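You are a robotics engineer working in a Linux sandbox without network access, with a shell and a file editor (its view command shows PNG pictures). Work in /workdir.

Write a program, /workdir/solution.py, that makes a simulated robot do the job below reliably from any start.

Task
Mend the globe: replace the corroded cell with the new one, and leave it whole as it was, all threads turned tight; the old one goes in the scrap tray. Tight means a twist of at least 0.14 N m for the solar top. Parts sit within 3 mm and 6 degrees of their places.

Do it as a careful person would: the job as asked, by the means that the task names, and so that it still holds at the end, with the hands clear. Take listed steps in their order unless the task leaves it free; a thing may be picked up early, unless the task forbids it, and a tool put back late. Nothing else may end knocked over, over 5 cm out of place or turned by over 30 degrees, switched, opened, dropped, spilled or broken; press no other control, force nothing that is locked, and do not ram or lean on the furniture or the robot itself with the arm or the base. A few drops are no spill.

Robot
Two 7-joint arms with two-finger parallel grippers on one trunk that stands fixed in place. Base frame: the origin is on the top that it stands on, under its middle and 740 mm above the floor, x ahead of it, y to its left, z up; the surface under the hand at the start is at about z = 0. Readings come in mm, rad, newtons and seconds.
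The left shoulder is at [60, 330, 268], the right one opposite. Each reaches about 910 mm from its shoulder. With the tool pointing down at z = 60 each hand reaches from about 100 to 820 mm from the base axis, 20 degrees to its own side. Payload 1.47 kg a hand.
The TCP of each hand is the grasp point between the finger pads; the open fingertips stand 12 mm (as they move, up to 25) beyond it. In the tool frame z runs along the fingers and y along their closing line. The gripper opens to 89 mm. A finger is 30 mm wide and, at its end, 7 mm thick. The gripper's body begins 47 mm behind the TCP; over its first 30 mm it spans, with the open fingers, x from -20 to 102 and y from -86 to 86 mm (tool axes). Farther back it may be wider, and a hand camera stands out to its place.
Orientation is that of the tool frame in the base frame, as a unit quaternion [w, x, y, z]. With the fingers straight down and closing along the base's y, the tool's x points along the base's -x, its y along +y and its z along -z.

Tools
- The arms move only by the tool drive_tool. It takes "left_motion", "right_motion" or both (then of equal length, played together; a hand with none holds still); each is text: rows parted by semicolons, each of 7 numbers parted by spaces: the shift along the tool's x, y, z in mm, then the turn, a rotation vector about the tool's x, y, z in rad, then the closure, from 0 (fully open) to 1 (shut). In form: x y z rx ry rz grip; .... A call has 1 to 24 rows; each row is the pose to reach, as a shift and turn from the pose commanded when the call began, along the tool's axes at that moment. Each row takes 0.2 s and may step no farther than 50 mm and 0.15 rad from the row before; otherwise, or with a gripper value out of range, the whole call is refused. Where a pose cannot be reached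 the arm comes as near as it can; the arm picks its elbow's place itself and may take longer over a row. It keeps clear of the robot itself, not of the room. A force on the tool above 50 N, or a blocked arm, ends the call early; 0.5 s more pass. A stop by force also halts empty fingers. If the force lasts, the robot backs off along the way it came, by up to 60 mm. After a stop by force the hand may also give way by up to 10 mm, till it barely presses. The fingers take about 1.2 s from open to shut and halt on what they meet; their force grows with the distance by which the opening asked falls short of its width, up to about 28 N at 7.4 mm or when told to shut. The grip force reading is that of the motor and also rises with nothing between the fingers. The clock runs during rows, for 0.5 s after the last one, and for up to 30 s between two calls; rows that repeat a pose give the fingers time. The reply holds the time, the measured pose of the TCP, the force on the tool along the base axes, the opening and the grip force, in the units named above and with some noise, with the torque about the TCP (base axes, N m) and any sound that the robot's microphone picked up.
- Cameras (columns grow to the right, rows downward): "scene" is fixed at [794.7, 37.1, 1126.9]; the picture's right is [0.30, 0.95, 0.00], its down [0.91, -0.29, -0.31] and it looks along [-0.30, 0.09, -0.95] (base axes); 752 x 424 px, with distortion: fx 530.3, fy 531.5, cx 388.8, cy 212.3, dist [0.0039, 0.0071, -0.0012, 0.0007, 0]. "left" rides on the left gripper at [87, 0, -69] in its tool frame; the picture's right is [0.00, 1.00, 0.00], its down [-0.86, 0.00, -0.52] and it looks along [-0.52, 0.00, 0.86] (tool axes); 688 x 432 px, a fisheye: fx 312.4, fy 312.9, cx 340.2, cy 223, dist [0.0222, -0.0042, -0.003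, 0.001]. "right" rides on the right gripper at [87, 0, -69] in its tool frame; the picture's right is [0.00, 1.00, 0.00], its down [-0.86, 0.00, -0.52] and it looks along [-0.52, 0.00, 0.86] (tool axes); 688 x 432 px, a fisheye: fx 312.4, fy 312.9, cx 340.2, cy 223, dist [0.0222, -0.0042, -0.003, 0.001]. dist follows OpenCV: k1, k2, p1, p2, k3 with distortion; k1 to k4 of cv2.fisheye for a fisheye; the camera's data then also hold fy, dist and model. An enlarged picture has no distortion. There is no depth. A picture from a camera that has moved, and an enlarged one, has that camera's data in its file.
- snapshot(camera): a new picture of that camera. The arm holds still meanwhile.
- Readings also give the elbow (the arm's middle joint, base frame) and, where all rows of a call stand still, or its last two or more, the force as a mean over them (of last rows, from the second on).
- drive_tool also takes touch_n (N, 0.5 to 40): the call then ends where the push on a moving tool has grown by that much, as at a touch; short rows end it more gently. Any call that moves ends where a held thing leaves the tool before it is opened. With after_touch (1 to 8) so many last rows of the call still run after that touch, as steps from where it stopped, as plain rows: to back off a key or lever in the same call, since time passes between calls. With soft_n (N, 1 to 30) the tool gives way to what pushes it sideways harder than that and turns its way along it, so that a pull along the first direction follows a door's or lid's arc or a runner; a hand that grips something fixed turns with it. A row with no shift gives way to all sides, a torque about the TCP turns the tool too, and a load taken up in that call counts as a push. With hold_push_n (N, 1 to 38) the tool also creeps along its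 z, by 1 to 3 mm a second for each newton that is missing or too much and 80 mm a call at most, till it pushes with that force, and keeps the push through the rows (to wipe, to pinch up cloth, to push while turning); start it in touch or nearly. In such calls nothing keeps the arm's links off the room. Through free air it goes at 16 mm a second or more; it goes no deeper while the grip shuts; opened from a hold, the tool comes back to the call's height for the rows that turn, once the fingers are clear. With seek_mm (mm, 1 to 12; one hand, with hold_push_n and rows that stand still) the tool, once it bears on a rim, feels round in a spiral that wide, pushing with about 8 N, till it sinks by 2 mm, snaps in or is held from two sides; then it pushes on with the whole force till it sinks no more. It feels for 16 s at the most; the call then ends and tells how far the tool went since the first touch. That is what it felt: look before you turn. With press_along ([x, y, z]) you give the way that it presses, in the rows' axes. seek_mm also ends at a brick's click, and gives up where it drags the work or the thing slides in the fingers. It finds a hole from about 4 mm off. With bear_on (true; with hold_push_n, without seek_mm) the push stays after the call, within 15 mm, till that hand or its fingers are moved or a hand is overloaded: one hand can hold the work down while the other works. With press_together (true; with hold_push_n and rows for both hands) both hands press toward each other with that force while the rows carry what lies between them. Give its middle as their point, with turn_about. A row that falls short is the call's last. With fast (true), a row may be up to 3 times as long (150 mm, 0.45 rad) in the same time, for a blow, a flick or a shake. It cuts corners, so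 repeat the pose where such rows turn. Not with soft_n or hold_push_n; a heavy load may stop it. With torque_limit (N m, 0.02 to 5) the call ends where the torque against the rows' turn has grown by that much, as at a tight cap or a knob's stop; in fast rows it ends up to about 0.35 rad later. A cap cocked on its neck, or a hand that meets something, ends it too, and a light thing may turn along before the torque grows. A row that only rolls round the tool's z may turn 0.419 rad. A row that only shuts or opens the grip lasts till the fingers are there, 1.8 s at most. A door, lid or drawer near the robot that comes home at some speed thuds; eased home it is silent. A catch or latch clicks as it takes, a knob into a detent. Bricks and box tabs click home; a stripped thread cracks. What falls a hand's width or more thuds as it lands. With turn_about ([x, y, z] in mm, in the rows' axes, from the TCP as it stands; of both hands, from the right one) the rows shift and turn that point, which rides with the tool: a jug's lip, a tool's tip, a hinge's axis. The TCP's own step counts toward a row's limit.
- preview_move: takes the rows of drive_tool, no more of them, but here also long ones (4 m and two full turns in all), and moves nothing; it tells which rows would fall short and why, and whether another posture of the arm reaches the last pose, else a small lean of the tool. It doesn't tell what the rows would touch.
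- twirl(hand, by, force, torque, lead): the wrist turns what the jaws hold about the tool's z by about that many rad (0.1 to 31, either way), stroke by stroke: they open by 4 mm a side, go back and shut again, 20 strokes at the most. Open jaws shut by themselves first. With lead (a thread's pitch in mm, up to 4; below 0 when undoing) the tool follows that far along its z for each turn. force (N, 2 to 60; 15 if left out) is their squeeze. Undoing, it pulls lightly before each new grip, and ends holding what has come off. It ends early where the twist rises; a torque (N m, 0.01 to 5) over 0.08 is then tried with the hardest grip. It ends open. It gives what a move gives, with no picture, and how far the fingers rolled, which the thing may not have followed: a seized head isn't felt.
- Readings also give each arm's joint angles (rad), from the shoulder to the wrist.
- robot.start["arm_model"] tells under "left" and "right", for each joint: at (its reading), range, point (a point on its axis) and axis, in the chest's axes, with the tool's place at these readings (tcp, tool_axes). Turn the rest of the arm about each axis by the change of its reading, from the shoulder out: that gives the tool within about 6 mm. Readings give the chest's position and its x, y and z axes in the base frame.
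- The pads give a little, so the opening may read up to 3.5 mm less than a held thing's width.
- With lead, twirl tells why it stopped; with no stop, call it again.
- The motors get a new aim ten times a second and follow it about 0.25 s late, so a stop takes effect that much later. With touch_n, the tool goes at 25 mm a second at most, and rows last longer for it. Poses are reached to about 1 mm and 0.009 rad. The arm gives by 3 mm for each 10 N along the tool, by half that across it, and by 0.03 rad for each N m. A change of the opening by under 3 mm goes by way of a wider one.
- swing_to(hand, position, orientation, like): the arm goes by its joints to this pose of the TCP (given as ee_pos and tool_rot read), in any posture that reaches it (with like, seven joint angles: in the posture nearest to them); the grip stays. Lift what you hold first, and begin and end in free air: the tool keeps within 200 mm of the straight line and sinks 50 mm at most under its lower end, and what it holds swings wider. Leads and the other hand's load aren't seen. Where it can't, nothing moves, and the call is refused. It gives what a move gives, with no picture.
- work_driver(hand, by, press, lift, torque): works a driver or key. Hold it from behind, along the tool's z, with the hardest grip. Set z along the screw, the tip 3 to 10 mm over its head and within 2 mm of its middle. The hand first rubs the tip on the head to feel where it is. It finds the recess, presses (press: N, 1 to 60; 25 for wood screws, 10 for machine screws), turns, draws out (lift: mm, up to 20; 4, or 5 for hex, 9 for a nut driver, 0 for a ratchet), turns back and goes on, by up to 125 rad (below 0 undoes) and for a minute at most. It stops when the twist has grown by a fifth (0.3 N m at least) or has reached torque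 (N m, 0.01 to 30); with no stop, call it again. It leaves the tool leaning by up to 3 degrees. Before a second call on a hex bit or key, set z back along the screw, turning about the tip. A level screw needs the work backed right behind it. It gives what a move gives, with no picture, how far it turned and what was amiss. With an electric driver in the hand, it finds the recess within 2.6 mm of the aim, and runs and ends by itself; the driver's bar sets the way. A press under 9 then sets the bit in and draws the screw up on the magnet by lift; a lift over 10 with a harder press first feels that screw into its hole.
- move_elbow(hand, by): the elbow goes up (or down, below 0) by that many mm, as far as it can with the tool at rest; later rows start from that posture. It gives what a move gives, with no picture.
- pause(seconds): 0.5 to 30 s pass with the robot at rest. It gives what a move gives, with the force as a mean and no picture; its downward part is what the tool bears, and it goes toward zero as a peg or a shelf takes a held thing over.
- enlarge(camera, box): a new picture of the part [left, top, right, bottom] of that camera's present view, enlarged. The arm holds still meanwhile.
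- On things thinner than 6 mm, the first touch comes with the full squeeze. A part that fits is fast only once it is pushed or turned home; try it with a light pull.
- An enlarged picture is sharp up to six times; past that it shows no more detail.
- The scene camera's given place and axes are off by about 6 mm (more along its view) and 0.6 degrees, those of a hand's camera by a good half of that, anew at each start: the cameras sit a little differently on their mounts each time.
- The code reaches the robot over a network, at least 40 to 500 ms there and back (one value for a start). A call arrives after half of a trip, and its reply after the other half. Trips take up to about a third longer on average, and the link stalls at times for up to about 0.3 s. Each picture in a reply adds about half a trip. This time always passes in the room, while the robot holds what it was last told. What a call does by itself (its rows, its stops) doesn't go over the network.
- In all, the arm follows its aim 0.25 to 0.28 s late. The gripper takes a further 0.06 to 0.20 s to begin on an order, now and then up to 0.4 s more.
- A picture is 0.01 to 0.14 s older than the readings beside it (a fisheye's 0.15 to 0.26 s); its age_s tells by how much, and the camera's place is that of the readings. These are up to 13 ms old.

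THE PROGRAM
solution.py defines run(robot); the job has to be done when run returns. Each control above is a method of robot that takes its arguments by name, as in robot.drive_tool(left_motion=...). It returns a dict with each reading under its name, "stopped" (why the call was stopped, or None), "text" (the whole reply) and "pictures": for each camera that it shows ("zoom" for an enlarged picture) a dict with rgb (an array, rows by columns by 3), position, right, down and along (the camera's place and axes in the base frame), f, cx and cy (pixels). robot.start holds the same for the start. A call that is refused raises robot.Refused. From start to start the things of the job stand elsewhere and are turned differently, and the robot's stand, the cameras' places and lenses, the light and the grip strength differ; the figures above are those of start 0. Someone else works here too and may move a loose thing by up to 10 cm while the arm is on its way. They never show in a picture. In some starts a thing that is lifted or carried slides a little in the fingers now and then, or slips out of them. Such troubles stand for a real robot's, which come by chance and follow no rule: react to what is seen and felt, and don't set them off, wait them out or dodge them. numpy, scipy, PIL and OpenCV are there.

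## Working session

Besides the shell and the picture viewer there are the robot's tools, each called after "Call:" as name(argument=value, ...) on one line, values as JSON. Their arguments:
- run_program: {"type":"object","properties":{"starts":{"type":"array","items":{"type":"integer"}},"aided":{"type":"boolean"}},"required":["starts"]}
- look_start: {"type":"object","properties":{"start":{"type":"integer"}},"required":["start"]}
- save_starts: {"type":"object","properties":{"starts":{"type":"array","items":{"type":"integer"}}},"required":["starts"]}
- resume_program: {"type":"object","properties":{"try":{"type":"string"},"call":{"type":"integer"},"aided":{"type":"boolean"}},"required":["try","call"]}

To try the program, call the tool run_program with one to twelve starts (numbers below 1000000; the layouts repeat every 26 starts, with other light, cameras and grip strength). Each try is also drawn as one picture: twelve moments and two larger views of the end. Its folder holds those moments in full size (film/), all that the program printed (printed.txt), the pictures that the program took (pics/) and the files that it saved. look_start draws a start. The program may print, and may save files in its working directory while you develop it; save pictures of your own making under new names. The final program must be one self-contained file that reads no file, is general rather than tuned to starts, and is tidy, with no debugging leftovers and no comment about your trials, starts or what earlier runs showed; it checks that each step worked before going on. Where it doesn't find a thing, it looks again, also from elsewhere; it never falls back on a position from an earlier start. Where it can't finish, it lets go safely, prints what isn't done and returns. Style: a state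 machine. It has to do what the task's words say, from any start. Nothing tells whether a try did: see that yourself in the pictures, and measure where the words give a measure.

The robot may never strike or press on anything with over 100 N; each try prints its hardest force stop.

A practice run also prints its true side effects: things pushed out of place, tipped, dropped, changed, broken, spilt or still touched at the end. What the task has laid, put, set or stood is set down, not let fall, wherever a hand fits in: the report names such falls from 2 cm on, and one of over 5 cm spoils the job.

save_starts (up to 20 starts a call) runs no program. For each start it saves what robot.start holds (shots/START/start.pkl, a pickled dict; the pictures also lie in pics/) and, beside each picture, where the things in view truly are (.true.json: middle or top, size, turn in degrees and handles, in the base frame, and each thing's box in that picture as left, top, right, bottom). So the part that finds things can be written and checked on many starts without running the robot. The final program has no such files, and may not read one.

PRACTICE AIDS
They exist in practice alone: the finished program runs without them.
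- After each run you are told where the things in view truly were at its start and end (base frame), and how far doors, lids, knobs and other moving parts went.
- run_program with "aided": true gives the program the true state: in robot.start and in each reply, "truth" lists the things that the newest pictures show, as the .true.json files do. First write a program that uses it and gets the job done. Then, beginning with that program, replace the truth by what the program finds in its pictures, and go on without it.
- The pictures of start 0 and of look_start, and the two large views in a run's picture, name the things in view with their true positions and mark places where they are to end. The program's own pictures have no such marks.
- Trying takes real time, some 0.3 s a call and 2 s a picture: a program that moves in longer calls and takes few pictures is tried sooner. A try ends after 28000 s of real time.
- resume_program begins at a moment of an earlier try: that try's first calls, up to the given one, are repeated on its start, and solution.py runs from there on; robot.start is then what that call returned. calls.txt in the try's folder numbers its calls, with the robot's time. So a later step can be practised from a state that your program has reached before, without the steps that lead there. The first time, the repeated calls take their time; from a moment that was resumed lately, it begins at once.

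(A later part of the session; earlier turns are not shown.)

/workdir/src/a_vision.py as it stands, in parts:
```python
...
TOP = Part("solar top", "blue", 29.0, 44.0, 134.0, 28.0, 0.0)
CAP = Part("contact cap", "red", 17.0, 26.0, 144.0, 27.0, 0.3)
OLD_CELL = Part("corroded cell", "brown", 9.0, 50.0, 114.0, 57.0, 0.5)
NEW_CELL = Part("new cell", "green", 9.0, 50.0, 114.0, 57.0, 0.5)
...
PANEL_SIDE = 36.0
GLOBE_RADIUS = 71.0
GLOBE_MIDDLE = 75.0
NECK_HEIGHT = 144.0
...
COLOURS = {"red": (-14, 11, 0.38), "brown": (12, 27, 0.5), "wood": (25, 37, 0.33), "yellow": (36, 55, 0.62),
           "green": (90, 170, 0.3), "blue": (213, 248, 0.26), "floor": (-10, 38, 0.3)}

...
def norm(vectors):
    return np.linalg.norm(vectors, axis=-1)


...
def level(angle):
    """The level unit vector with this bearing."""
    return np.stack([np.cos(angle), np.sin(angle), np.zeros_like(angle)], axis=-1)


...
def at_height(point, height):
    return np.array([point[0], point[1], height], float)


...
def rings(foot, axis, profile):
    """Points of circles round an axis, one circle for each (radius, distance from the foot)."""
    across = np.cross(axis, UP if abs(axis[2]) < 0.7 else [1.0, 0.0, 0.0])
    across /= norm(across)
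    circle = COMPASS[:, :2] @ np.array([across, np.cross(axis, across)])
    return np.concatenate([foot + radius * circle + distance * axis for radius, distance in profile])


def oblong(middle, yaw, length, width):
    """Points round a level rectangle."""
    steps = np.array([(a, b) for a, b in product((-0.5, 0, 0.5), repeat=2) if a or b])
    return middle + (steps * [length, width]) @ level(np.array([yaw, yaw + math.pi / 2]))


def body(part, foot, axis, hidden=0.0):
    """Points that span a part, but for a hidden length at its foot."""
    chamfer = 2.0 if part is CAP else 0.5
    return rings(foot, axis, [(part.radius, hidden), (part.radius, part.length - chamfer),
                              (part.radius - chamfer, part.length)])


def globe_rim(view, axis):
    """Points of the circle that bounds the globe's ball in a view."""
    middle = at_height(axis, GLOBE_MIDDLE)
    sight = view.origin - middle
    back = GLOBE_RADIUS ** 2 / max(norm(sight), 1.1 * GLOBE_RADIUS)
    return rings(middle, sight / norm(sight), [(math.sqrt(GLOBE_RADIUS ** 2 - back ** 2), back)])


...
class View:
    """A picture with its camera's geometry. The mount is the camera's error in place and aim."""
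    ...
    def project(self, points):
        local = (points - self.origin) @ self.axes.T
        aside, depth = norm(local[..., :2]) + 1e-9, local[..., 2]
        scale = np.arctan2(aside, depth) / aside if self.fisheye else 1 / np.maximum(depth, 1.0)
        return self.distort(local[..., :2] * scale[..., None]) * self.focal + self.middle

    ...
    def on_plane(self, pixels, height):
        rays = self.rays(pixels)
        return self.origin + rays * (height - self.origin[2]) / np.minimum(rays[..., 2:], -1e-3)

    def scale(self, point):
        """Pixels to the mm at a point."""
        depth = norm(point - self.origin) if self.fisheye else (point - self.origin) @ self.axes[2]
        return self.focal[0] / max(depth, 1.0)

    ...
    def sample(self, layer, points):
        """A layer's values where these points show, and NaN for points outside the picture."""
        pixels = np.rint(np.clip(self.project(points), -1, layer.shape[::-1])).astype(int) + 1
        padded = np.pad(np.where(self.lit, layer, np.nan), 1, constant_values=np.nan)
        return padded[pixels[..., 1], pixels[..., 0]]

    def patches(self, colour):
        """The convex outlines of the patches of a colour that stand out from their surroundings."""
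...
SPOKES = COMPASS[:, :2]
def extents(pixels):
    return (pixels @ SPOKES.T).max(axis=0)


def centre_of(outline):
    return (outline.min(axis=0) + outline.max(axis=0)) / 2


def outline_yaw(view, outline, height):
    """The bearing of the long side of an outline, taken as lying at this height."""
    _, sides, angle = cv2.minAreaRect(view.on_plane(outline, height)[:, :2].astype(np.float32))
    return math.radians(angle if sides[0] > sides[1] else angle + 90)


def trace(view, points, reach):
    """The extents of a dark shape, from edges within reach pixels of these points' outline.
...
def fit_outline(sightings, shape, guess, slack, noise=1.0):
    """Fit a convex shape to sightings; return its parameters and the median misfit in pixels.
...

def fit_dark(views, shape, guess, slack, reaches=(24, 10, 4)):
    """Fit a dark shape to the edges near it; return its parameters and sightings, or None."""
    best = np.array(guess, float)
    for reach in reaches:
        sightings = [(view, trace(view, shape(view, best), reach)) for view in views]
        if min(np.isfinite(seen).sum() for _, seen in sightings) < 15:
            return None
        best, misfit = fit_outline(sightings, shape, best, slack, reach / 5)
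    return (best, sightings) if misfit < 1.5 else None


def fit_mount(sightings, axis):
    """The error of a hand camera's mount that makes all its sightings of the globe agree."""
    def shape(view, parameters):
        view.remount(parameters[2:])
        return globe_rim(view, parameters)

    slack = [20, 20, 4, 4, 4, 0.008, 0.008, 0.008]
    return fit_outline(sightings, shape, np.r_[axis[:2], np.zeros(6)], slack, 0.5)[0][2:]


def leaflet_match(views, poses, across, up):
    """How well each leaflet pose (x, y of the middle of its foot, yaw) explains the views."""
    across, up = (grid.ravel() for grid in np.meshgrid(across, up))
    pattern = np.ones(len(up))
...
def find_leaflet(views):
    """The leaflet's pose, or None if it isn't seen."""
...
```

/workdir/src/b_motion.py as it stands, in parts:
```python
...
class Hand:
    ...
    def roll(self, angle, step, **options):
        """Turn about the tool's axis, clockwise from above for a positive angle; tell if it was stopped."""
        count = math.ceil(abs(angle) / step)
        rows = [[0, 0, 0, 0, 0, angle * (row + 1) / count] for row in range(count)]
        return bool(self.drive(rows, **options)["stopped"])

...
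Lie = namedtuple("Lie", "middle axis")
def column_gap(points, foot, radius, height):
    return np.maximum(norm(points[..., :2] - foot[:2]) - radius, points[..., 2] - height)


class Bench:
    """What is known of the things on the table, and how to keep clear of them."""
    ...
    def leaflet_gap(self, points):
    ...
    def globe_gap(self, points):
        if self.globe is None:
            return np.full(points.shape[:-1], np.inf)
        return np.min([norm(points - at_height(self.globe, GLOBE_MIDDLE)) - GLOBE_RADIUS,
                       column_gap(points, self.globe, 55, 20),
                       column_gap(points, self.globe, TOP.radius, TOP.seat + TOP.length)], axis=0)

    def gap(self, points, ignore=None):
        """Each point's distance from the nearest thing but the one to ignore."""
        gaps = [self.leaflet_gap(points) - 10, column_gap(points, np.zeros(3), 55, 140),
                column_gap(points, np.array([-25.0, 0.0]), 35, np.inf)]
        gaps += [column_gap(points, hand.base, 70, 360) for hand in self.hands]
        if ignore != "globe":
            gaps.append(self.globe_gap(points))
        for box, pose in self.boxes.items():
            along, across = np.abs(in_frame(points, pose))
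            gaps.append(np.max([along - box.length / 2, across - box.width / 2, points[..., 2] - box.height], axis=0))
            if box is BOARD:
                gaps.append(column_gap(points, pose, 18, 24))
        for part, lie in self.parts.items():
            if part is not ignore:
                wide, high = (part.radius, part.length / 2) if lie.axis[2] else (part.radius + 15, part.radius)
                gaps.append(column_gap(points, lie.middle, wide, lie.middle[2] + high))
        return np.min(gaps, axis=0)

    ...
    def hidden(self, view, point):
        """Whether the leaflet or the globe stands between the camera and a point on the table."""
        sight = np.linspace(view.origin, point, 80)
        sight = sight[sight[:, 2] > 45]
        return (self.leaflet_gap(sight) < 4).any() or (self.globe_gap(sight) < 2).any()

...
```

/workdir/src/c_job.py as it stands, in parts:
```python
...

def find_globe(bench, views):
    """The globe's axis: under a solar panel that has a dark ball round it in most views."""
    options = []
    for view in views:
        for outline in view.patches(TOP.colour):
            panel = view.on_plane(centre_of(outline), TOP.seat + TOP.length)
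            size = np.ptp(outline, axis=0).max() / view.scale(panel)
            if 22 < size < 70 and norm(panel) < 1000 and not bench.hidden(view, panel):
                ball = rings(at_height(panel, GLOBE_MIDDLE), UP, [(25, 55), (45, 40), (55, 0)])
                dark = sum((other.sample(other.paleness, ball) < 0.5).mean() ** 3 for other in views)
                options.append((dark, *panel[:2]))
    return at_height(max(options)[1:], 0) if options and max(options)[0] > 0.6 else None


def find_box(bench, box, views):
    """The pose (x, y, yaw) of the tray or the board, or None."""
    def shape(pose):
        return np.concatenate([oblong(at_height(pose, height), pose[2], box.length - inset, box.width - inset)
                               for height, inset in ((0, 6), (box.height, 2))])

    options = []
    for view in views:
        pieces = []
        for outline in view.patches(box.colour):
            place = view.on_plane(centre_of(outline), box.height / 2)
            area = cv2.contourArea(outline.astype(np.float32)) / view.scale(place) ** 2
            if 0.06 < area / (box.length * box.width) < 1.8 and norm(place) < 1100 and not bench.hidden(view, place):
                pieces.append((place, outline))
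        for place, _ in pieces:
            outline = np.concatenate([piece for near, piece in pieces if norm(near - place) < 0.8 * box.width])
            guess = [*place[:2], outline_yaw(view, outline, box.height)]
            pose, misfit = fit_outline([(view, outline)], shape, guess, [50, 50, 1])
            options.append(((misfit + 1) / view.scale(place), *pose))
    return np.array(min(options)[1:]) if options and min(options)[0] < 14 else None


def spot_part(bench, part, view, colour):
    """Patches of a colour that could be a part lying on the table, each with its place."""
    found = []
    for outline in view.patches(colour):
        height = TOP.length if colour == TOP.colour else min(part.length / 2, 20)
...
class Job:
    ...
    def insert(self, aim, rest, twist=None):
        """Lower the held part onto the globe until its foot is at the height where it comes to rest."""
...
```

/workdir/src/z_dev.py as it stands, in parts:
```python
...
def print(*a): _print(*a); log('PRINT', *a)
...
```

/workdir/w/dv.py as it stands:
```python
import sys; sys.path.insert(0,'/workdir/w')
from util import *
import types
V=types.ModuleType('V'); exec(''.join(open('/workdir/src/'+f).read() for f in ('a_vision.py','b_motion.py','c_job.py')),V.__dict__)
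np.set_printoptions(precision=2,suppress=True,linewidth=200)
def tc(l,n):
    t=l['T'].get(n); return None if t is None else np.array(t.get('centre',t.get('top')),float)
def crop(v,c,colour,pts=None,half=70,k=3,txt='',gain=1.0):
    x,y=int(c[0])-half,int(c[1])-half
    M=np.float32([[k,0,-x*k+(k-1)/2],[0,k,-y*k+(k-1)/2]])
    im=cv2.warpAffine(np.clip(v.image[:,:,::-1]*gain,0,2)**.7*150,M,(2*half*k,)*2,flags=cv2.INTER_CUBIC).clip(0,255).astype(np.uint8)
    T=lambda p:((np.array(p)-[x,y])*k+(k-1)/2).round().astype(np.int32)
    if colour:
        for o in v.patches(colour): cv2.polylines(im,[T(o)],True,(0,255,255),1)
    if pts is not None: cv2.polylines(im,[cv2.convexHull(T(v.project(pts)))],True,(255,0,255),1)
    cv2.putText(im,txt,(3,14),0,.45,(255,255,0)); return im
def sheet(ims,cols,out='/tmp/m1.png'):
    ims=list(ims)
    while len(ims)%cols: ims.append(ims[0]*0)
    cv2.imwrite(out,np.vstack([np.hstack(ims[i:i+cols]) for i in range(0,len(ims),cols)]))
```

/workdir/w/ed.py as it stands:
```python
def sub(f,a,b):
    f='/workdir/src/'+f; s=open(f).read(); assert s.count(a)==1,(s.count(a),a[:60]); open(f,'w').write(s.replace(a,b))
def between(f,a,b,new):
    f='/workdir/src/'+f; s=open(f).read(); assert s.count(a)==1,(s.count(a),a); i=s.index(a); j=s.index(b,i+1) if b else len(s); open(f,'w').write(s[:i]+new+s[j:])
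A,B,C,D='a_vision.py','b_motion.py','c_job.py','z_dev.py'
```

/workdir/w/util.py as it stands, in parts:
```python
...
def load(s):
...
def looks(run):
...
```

```bash
cd /workdir && python - <<'E'
import sys; sys.path.insert(0,'w')
from ed import *
sub(A,'GLOBE_RADIUS = 71.0\nGLOBE_MIDDLE = 75.0','GLOBE_RADIUS = 71.6\nGLOBE_MIDDLE = 72.0')
sub(A,'slack = [20, 20, 4, 4, 4, 0.008','slack = [20, 20, 3, 3, 6, 0.008')
sub(A,'''"blue": (213, 248, 0.26), "floor": (-10, 38, 0.3)}''','''"blue": (213, 248, 0.26), "floor": (-10, 38, 0.3)}''')
between(C,'def find_globe(','\n\n# -----','''def find_globe(bench, views):
    """Roughly where the globe stands: a dim, warm-coloured ball on the pale table. None if it isn't seen."""
    places = np.array(list(product(range(-100, 900, 8), range(-700, 700, 8), [0])), float)
    ball = rings(GLOBE_MIDDLE * UP, UP, [(48, 48), (60, 25)])[::6]
    score = np.zeros(len(places))
    for view in views:
        hue, saturation, value = cv2.split(cv2.cvtColor(cv2.blur(view.image, (5, 5)), cv2.COLOR_RGB2HSV))
        warm = (hue > 15) & (hue < 70) & (saturation > 0.25) & (value < 0.85)
        sight = view.origin - places - GLOBE_MIDDLE * UP
        sight /= norm(sight)[:, None]
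        across = np.cross(sight, [1.0, 0.0, 0.0])
        across /= norm(across)[:, None]
        halo = GLOBE_MIDDLE * UP + 88 * SPOKES[::6] @ np.stack([across, np.cross(sight, across)], axis=1)
        inside = (view.sample(warm, places[:, None] + ball) > 0).mean(axis=1)
        outside = (view.sample(view.paleness, places[:, None] + halo) > 0.5).mean(axis=1)
        score += (inside * outside) ** 2
    score *= bench.leaflet_gap(places + GLOBE_MIDDLE * UP) > 50
    near = norm(places - places[np.argmax(score)]) < 30
    return np.average(places[near], axis=0, weights=score[near] ** 4) if score.max() > 0.4 else None


def find_box(bench, box, views):
    """The pose (x, y, yaw) of the tray or the board, or None."""
    def shape(_, pose):
        return np.concatenate([oblong(at_height(pose, height), pose[2], box.length - inset, box.width - inset)
                               for height, inset in ((0, 6), (box.height, 2))])

    options = []
    for view in views:
        pieces = []
        for outline in view.patches(box.colour):
            place = view.on_plane(centre_of(outline), box.height / 2)
            area = cv2.contourArea(outline.astype(np.float32)) / view.scale(place) ** 2
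            if 0.06 < area / (box.length * box.width) < 1.8 and norm(place) < 1100 and not bench.hidden(view, place):
                pieces.append((place, outline))
        for place, _ in pieces:
            outline = np.concatenate([piece for near, piece in pieces if norm(near - place) < 0.8 * box.width])
            guess = [*place[:2], outline_yaw(view, outline, box.height)]
            pose, misfit = fit_outline([(view, extents(outline))], shape, guess, [50, 50, 1], 3)
            options.append(((misfit + 1) / view.scale(place), *pose))
    return np.array(min(options)[1:]) if options and min(options)[0] < 12 else None


def spot_part(bench, part, view):
    """Patches that could be a part lying loose on the table, each with its place."""
    found = []
    kinds = [(part.colour, 2 * part.radius, min(part.length / 2, 20))]
    if part is TOP:
        kinds = [(TOP.colour, PANEL_SIDE, TOP.length), ("black", TOP.length, TOP.length / 2)]
    for colour, width, height in kinds:
        for outline in view.patches(colour):
            place = view.on_plane(centre_of(outline), height)
            narrow, long = sorted(np.add(cv2.minAreaRect(outline.astype(np.float32))[1], 1) / view.scale(place))
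            if (0.45 * width < narrow < 1.7 * width and 0.75 * width < long < 1.45 * math.hypot(width, part.length)
                    and norm(place[:2]) < 1100 and bench.robot_gap(place) > 10 and not bench.hidden(view, place)):
                found.append((place, outline))
    return found


def fit_lie(part, outlines, place):
    """How a loose part lies, from its outlines in two views; None if they don't agree."""
    views = [view for view, _ in outlines]
    options = []
    for yaw in (None, 0.0, 0.8, 1.6, 2.4):
        def axis(p):
            return UP if yaw is None else level(p[3])

        def shape(_, p):
            return body(part, p[:3] - part.length / 2 * axis(p), axis(p))

        rest = part.length / 2 if yaw is None else part.radius
        guess, slack = [*place[:2], rest + 1, yaw or 0], [20, 20, 4, 1]
        if part is TOP:
            pose, misfit, _ = fit_dark(views, shape, guess, slack)
        else:
            pose, misfit = fit_outline([(view, extents(outline)) for view, outline in outlines], shape, guess, slack)
        if misfit < 1.6 and -5 < pose[2] - rest < 12:
            options.append((misfit, Lie(pose[:3], axis(pose))))
            if yaw is None and misfit < 1:
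                break
    return min(options, key=lambda option: option[0])[1] if options else None


def patch_at(view, colour, expected, within):
    """The largest patch of a colour that has about the place and size of these points, or None."""
    pixels = view.project(expected)
    near = [outline for outline in view.patches(colour)
            if norm(centre_of(outline) - centre_of(pixels)) < within * view.scale(expected.mean(axis=0))
            and np.ptp(outline, axis=0).max() > 0.5 * np.ptp(pixels, axis=0).min()]
    return max(near, key=lambda outline: np.ptp(outline, axis=0).prod(), default=None)


def shows_panel(view, middle, normal):
    """Whether the solar panel shows at this place, in its own blue or mirroring the light."""
    hue, saturation, value = view.hsv
    panel = ((hue > 180) & (hue < 260) & (saturation > 0.15)) | (value > 0.9)
    return (view.sample(panel, rings(middle, normal, [(8, 0), (14, 0)])) > 0).mean() > 0.5


def fit_crown(view, axis):
    """The topmost part on the globe's neck and the place of its foot; None twice if the neck is empty."""
    for part in (CAP, NEW_CELL, OLD_CELL):
        def shape(_, foot):
            return body(part, foot, UP, np.clip(NECK_HEIGHT - 3 - foot[2], 0, 40))

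        seat = at_height(axis, part.seat)
        outline = patch_at(view, part.colour, shape(view, seat), 18)
        if outline is not None:
            return part, fit_outline([(view, extents(outline))], shape, seat, [0.6, 0.6, 2])[0]
    seat = at_height(axis, TOP.seat)
    return (TOP, seat) if shows_panel(view, seat + TOP.length * UP, UP) else (None, None)


def fit_held(hand, part, view):
    """Where the foot of the part in a hand is, from the TCP; as gripped, if the view doesn't tell."""
    position, axes = hand.position, hand.axes

    def shape(_, p):
        foot = position + axes @ [p[0], 0, p[1]]
        return oblong(foot + TOP.length * UP, p[2], PANEL_SIDE, PANEL_SIDE) if part is TOP else body(part, foot, UP)

    pose = [0, part.hold, 0]
    outline = patch_at(view, part.colour, shape(view, pose), 22)
    if outline is not None:
        yaw = outline_yaw(view, outline, position[2] + part.length - part.hold)
        fitted, misfit = fit_outline([(view, extents(outline))], shape, [0, part.hold, yaw], [0.5, 4, 1], 2)
        if misfit < 2 and abs(fitted[0]) < 10 and -8 < fitted[1] - part.hold < 25:
            pose = fitted
    return axes @ [pose[0], 0, pose[1]]
''')
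between(A,'def fit_dark(','def fit_mount','''def fit_dark(views, shape, guess, slack, reaches=(24, 10, 4)):
    """Fit a dark shape to the edges near it; return its parameters, the misfit and the sightings."""
    best = np.array(guess, float)
    for reach in reaches:
        sightings = [(view, trace(view, shape(view, best), reach)) for view in views]
        if min(np.isfinite(seen).sum() for _, seen in sightings) < 15:
            return best, np.inf, sightings
        best, misfit = fit_outline(sightings, shape, best, slack, reach / 4)
    return best, misfit, sightings


def fit_globe(view, axis, doubt):
    """The globe's axis, the misfit and the sighting in a view from near by.

    The doubt is by how many mm the camera may be nearer or farther than it is said to be.
    """
    def shape(_, p):
        return globe_rim(view, p, 1 + p[2] / 250)

    best, misfit, (sighting,) = fit_dark([view], shape, [*axis[:2], 0], [40, 40, doubt], (40, 20, 9, 4))
    return at_height(best, 0), misfit, sighting


''')
sub(A,'''def globe_rim(view, axis):''','''def globe_rim(view, axis, swell=1.0):''')
sub(A,'[(math.sqrt(GLOBE_RADIUS ** 2 - back ** 2), back)]','[(swell * math.sqrt(GLOBE_RADIUS ** 2 - back ** 2), back)]')
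between(B,'    def gap(self, points','        for box, pose in','''    def robot_gap(self, points):
        """The distance from the mast, its foot and the arms' bases."""
        return np.min([column_gap(points, np.zeros(2), 52, 110), column_gap(points, np.array([-25, 0]), 30, np.inf),
                       *(column_gap(points, hand.base, 65, 330) for hand in self.hands)], axis=0)

    def gap(self, points, ignore=None):
        """Each point's distance from the nearest thing but the one to ignore."""
        gaps = [self.leaflet_gap(points) - 10, self.robot_gap(points)]
        if ignore != "globe":
            gaps.append(self.globe_gap(points))
''')
E
cat > w/t_fit.py <<'E'
import sys,time; sys.path.insert(0,'w')
from dv import *
from scipy.spatial.transform import Rotation
UP=V.UP; P={p.name:p for p in (V.TOP,V.CAP,V.NEW_CELL,V.OLD_CELL)}
class H:
    def __init__(s,l=None,y=0):
        s.base=np.array([60,y,0.])
        if l: c=l['cam']; s.position=np.array(l['now'][c+'_ee_pos']); s.axes=Rotation.from_quat(np.roll(l['now'][c+'_tool_rot'],-1)).as_matrix()
for run in sys.argv[1:]:
    L=looks(run); M={}; out=[]; b=V.Bench([H(y=330),H(y=-330)]); print('==',run)
    if not L[3].get('truth'): continue
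    for cam in('left','right'):
        S=[]
        for l in [l for l in L if l['cam']==cam and 'calibrate' in l['who']][-5:]:
            c=tc(l,'globe lantern'); a,m,s=V.fit_globe(V.View(l['pic']),c+[12,-12,0],5); S.append(s); out.append(m)
        if S: M[cam]=V.fit_mount(S,c); print(cam,M[cam][:3],np.degrees(M[cam][3:]),np.array(out)); out=[]
    prev=None
    for l in L:
        if l['cam'] not in M or 'calibrate' in l['who'] or 'survey' in l['who']: continue
        v=V.View(l['pic'],M[l['cam']]); w=l['who']; h=H(l); c=tc(l,'globe lantern'); b.globe=V.at_height(c,0)
        if 'view_globe' in w or 'regrip_top' in w:
            a,m,s=V.fit_globe(v,c+[3,3,0],.3); x=f"{w[2]:16s} globe {((a-c)@h.axes)[:2]} {m:.1f} {np.isfinite(s[1]).sum()}"
            if 'inspect' in w:
                p,f=V.fit_crown(v,a); x+=f" crown {p and p.name} {p and (f+p.length/2*UP-tc(l,p.name))@h.axes}"
            if l['load']:
                p=P[l['load']]; x+=f" held {p.name} {(V.fit_held(h,p,v)+h.position+p.length/2*UP-tc(l,p.name))@h.axes}"
            print(x)
        if 'examine' in w:
            p=V.NEW_CELL if 'put_in_new_cell' in w else V.CAP if 'press_on_cap' in w else V.TOP if 'put_on_top' in w else V.OLD_CELL
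            t=tc(l,p.name); f=V.spot_part(b,p,v)
            if not f: print('no spot',p.name); continue
            pl,o=min(f,key=lambda q:np.linalg.norm(q[0]-t))
            if prev and prev[0] is p and h.position[2]<prev[3]-30:
                t0=time.time(); lie=V.fit_lie(p,[prev[1:3],(v,o)],pl); print('   examine',p.name,lie and ((lie.middle-t)@h.axes,lie.axis),round(time.time()-t0,1))
            prev=(p,v,o,h.position[2])
E
python w/t_fit.py runs/015_start{0,16,24} 2>&1 | cut -c1-170
cat > w/t_sur.py <<'E'
import sys,time; sys.path.insert(0,'w')
from dv import *
class H:
    def __init__(s,y=0): s.base=np.array([60,y,0.])
for s in range(int(sys.argv[1]),int(sys.argv[2])):
    d,T=load(s); vs=[V.View(d['pictures'][c]) for c in('scene','left','right')]; b=V.Bench([H(330),H(-330)])
    b.leaflet=V.find_leaflet(vs); t0=time.time(); g=V.find_globe(b,vs); b.globe=g; t1=time.time()-t0
    e=lambda p,n:None if p is None else (p[:2]-T[n]['c'][:2]).round() if n in T else p.round()
    print(s,e(g,'globe lantern'),e(V.find_box(b,V.TRAY,vs),'scrap tray'),e(V.find_box(b,V.BOARD,vs),'cell board'),*[e(p,'new cell') for v in vs for p,_ in V.spot_part(b,V.NEW_CELL,v)],'| false',[len([1 for v in vs for _ in V.spot_part(b,p,v)]) for p in (V.TOP,V.CAP,V.OLD_CELL)],round(t1,1))
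E
python w/t_sur.py 0 30
```

```text
== runs/015_start0
left [-0.91 -0.33 -0.77] [-0.09 -0.45  0.41] [0.26 0.28 0.41 0.26 0.22]
right [ 0.22 -2.68  2.48] [0.26 0.39 0.05] [0.24 0.5  1.18 0.24 0.23]
inspect          globe [ 0.1  -1.65] 0.2 68 crown solar top [ 0.1  -1.65  0.  ]
take_off_top     globe [-1.2   0.88] 0.3 57
take_off_top     globe [-0.77  0.37] 0.3 57
inspect          globe [ 1.6  -0.05] 0.2 72 crown contact cap [1.09 0.27 0.36]
inspect          globe [ 1.18 -0.01] 0.2 72 crown corroded cell [ 0.75 -0.44  1.48]
scrap_old_cell   globe [ 1.15 -0.38] 0.2 72
inspect          globe [ 1.5 -0.4] 0.2 71 crown None None
   examine new cell (array([-0.74, -0.05,  1.84]), array([0., 0., 1.])) 0.1
put_in_new_cell  globe [-0.83 -0.37] 0.2 72 held new cell [-0.49  0.22  1.9 ]
inspect          globe [-0.67 -0.49] 0.1 72 crown new cell [ 1.08 -0.44  0.11]
   examine contact cap (array([-1.55, -0.29,  1.59]), array([0., 0., 1.])) 0.0
press_on_cap     globe [-0.26 -0.18] 0.2 72 held contact cap [-0.54  0.14  1.15]
inspect          globe [-0.66 -0.68] 0.2 72 crown contact cap [-1.03 -0.57  0.64]
   examine solar top (array([-0.94, -0.11,  2.03]), array([0., 0., 1.])) 0.1
put_on_top       globe [ 0.66 -0.17] 0.3 71 held solar top [-1.88 -0.29  0.45]
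put_on_top       globe [-0.08  0.41] 0.5 50
put_on_top       globe [ 0.61 -0.66] 0.5 51
inspect          globe [-0.41  0.13] 0.2 71 crown solar top [-0.22 -0.35  0.  ]
== runs/015_start16
right [-1.33  0.14 10.92] [ 0.07  0.19 -0.61] [1.09 2.06 1.11 0.18 0.21]
inspect          globe [-0.5   0.39] 0.3 71 crown solar top [0.06 0.53 0.  ]
take_off_top     globe [ 1.74 -1.42] 0.6 57
take_off_top     globe [ 2.07 -1.  ] 0.4 56
inspect          globe [-0.66 -0.95] 0.2 72 crown contact cap [-0.6  -1.14  0.53]
inspect          globe [-0.61 -0.72] 0.3 72 crown corroded cell [-0.72 -1.21  2.07]
scrap_old_cell   globe [-0.39  0.28] 0.2 72
inspect          globe [-0.14  0.81] 0.2 72 crown None None
   examine new cell (array([-0.92,  0.41,  2.91]), array([0., 0., 1.])) 0.0
put_in_new_cell  globe [0.3  1.17] 0.3 72 held new cell [-0.71  0.08  1.8 ]
inspect          globe [0.34 0.99] 0.3 72 crown None None
   examine new cell (array([-1.32, -1.12,  3.23]), array([0., 0., 1.])) 0.1
put_in_new_cell  globe [0.23 0.98] 0.4 72 held new cell [-1.58 -0.36  0.71]
inspect          globe [-0.03  0.68] 0.3 72 crown new cell [ 0.07 -0.27  1.69]
   examine contact cap (array([-0.82, -0.09,  1.13]), array([0., 0., 1.])) 0.0
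press_on_cap     globe [0.29 1.11] 0.3 72 held contact cap [-1.19 -0.53 -1.  ]
inspect          globe [-0.36  0.47] 0.3 72 crown contact cap [-0.48  0.06  0.28]
   examine solar top (array([ 0.41, -0.04,  2.03]), array([0., 0., 1.])) 0.1
put_on_top       globe [-0.05 -1.49] 0.3 68 held solar top [-1.92 -0.61 -0.01]
put_on_top       globe [ 0.63 -1.33] 0.5 55
put_on_top       globe [ 0.56 -1.55] 0.6 53
inspect          globe [-0.3  -0.14] 0.4 72 crown solar top [-0.48 -0.41  0.  ]
inspect          globe [ 0.26 -1.11] 0.4 72 crown solar top [ 0.   -0.98 -0.  ]
inspect          globe [ 0.39 -1.15] 0.4 72 crown solar top [ 0.74 -0.95  0.  ]
== runs/015_start24
left [ 1.76 -0.9  -3.67] [-0.16 -0.13  0.14] [0.26 0.45 0.54 0.19 0.37]
right [ 2.13 -0.19 -1.52] [-0.22 -0.29  0.37] [0.23 0.25 0.42 0.29 0.15]
inspect          globe [-0.57 -0.12] 0.3 69 crown solar top [-0.24 -0.41  0.  ]
take_off_top     globe [-0.11  0.26] 0.5 56
take_off_top     globe [ 0.34 -0.17] 0.6 56
inspect          globe [ 0.75 -0.39] 0.3 72 crown contact cap [ 0.27 -0.43 -0.11]
inspect          globe [ 0.67 -0.1 ] 0.3 72 crown corroded cell [0.55 0.13 0.11]
scrap_old_cell   globe [-0.11  0.26] 0.2 72
inspect          globe [0.64 0.33] 0.2 72 crown None None
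   examine new cell (array([-1.28, -0.31,  3.84]), array([0., 0., 1.])) 0.1
put_in_new_cell  globe [-0.32 -0.52] 0.3 72 held new cell [-0.99 -0.    2.63]
inspect          globe [ 0.29 -0.11] 0.3 72 crown new cell [-0.05 -0.31  1.88]
   examine contact cap (array([ 0.07, -1.14,  1.53]), array([0., 0., 1.])) 0.0
inspect          globe [ 0.69 -0.57] 0.2 72 crown new cell [ 1.12 -0.04 -0.35]
   examine contact cap (array([-1.03, -0.97,  1.03]), array([0., 0., 1.])) 0.0
press_on_cap     globe [ 0.23 -0.2 ] 0.2 72 held contact cap [-0.62 -0.2   0.96]
inspect          globe [-0.12 -0.23] 0.2 72 crown contact cap [-0.   -0.5  -0.07]
   examine solar top (array([ 0.06, -0.9 ,  2.  ]), array([0., 0., 1.])) 0.2
put_on_top       globe [0.22 0.95] 0.3 72 held solar top [-0.35  0.13  0.37]
put_on_top       globe [0.67 1.22] 0.4 54
put_on_top       globe [ 0.51 -0.91] 0.4 53
inspect          globe [-0.41 -0.33] 0.4 71 crown solar top [ 0.04 -0.22 -0.  ]
0 [8. 1.] [-3. -3.] [-4.  4.] [14. -5.] [ 0. -3.] [-3.  4.] | false [8, 4, 2] 1.0
1 None [ 33. -18.] [-3. -0.] [13. -4.] [-7.  2.] [-1.  2.] | false [7, 1, 0] 1.0
2 [-2. -1.] [-8.  1.] [-3. -2.] [-2.  1.] [5. 5.] [ 3. -1.] | false [6, 1, 7] 1.3
3 [-2. -3.] [-7.  1.] [-2. -1.] [-3. -5.] [ 3. -3.] | false [6, 3, 3] 1.0
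4 [-1. -3.] [-2. -9.] [-0. -1.] [-5. -5.] [-6. -0.] [2. 5.] | false [10, 2, 2] 1.0
5 [ 0. 10.] [ 4. -2.] [504. 232.   1.] [-1. 11.] [-3.  1.] [4. 2.] | false [5, 3, 1] 0.9
6 [-5.  2.] [-4.  4.] [-4.  5.] [-5.  2.] | false [2, 2, 3] 0.9
7 [-4.  6.] [-2.  5.] [ 2. -2.] [-13.  12.] [-3.  0.] | false [12, 8, 4] 1.0
8 [-4. -9.] [1. 6.] [ -3. -10.] [ -2. -11.] [4. 1.] [2. 1.] | false [3, 4, 11] 1.0
9 [-5.  3.] [-2. -0.] [-3.  4.] [-3.  1.] [-5.  1.] | false [3, 1, 0] 0.8
10 [  2. -11.] [ 1. -5.] [-0.  2.] [ -3. -15.] [ 3. -2.] [ 2. -4.] | false [9, 2, 3] 1.0
11 [-5. -5.] [-6. -7.] [-6. -4.] [ 0. -9.] [-10.  -3.] [-2. 15.] | false [8, 4, 0] 0.9
12 [-1.  8.] [-608.  604.] [-5.  7.] [-2.  8.] [-2.  5.] [5. 8.] | false [1, 7, 9] 0.9
13 [2. 9.] [-23.   3.] [-9.  7.] [-19.   6.] [7. 7.] | false [4, 3, 1] 0.9
14 [20. 15.] [-7.  4.] [ 4. -1.] [-2.  6.] [ 4. -3.] [ 1. -3.] | false [3, 3, 6] 1.0
15 [-16.   5.] [89. -1.] [-13.   4.] [-16.   6.] [ 1. -6.] | false [8, 3, 6] 0.9
16 [-12.  -6.] [-7.  4.] [724. -85.   3.] [-21.  -8.] [ 1. -1.] [4. 9.] | false [6, 7, 6] 0.8
17 [1. 2.] None [-6. -4.] [-1.  7.] [-4. -4.] [ 8. 14.] | false [2, 1, 3] 0.9
18 [-10.  10.] [4. 0.] [ 2. -2.] [-6. 12.] [ 3. -1.] [-0. -2.] | false [7, 6, 1] 0.8
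19 [-0. -3.] [-2. -5.] [589. 208.   0.] [-21. -20.] [ 3. -4.] [-8.  2.] | false [5, 0, 5] 0.9
20 [8. 8.] [ 57. -15.] [ 1. -1.] [18. 12.] [-3.  1.] | false [9, 4, 2] 0.9
21 [ 67. -15.] [-1. 17.] [770. -96.   0.] [ 4. 12.] [ 1. -1.] [-22. 768.] [ 4. -2.] | false [14, 4, 1] 0.9
22 [ 47. -16.] [  1. -14.] [ 733. -118.    0.] [21.  0.] [ 0. -1.] | false [9, 2, 5] 0.9
23 [  3. -10.] [-8. -6.] [-7.  1.] [-229.  855.] [ 10. -17.] [-7.  1.] [ 3. -0.] | false [4, 3, 1] 0.8
24 [-24.  -9.] [ 4. -2.] [279. -43.   1.] [-27.  -6.] [15. -4.] | false [7, 8, 3] 0.8
25 [-1.  6.] None [-2.  1.] [-1.  5.] [-1.  1.] [1. 7.] | false [5, 1, 0] 1.0
26 [ 0. -3.] [ 2. -1.] [3. 2.] [ -6. -14.] [-1.  2.] [5. 3.] | false [5, 2, 2] 1.0
27 [14. 12.] [6. 2.] [-4. -5.] [ 4. -3.] [-2.  5.] [-3. -5.] | false [6, 3, 1] 0.8
28 [1. 4.] [-5.  3.] [-1.  4.] [-0. -3.] [-11.   2.] [-3.  6.] | false [3, 2, 3] 0.9
29 [-9.  2.] [-20.   4.] [ 1. -0.] [-16.   0.] | false [6, 0, 7] 0.9
```

```bash
cd /workdir && ls && ls w src runs | head -150 && wc -l src/*.py && cat w/build.sh w/ed.py
```

```text
__pycache__
pics
runs
shots
solution.py
src
start0
w
runs:
003_start19
004_start19
005_start19
006_start19
007_start19
008_start19
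009_start19
010_start22
011_start0
012_start1
012_start10
012_start11
012_start12
012_start2
012_start3
012_start4
012_start5
012_start6
012_start7
012_start8
012_start9
013_start13
013_start14
013_start15
013_start16
013_start17
013_start18
013_start20
013_start21
013_start24
013_start25
013_start29
013_start6
014_start17
015_start0
015_start16
015_start17
015_start24
015_start6
015_start8

src:
a_vision.py
b_motion.py
c_job.py
z_dev.py

w:
aid.py
aidsum.sh
ba.py
base.py
build.sh
dv.py
ed.py
last.sh
m0.png
m1.png
mont.py
o.py
s.sh
stats.py
t.png
t2.png
t_fit.py
t_leaf.py
t_sur.py
tile.py
util.py
  360 src/a_vision.py
  342 src/b_motion.py
  625 src/c_job.py
   51 src/z_dev.py
 1378 total
cd /workdir; if [ "$1" = final ]; then cat src/a_vision.py src/b_motion.py src/c_job.py > solution.py; else cat src/a_vision.py src/b_motion.py src/c_job.py src/z_dev.py $2 > solution.py; fi; python -m py_compile solution.py && wc -l solution.py
def sub(f,a,b):
    f='/workdir/src/'+f; s=open(f).read(); assert s.count(a)==1,(s.count(a),a[:60]); open(f,'w').write(s.replace(a,b))
def between(f,a,b,new):
    f='/workdir/src/'+f; s=open(f).read(); assert s.count(a)==1,(s.count(a),a); i=s.index(a); j=s.index(b,i+1) if b else len(s); open(f,'w').write(s[:i]+new+s[j:])
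A,B,C,D='a_vision.py','b_motion.py','c_job.py','z_dev.py'
```

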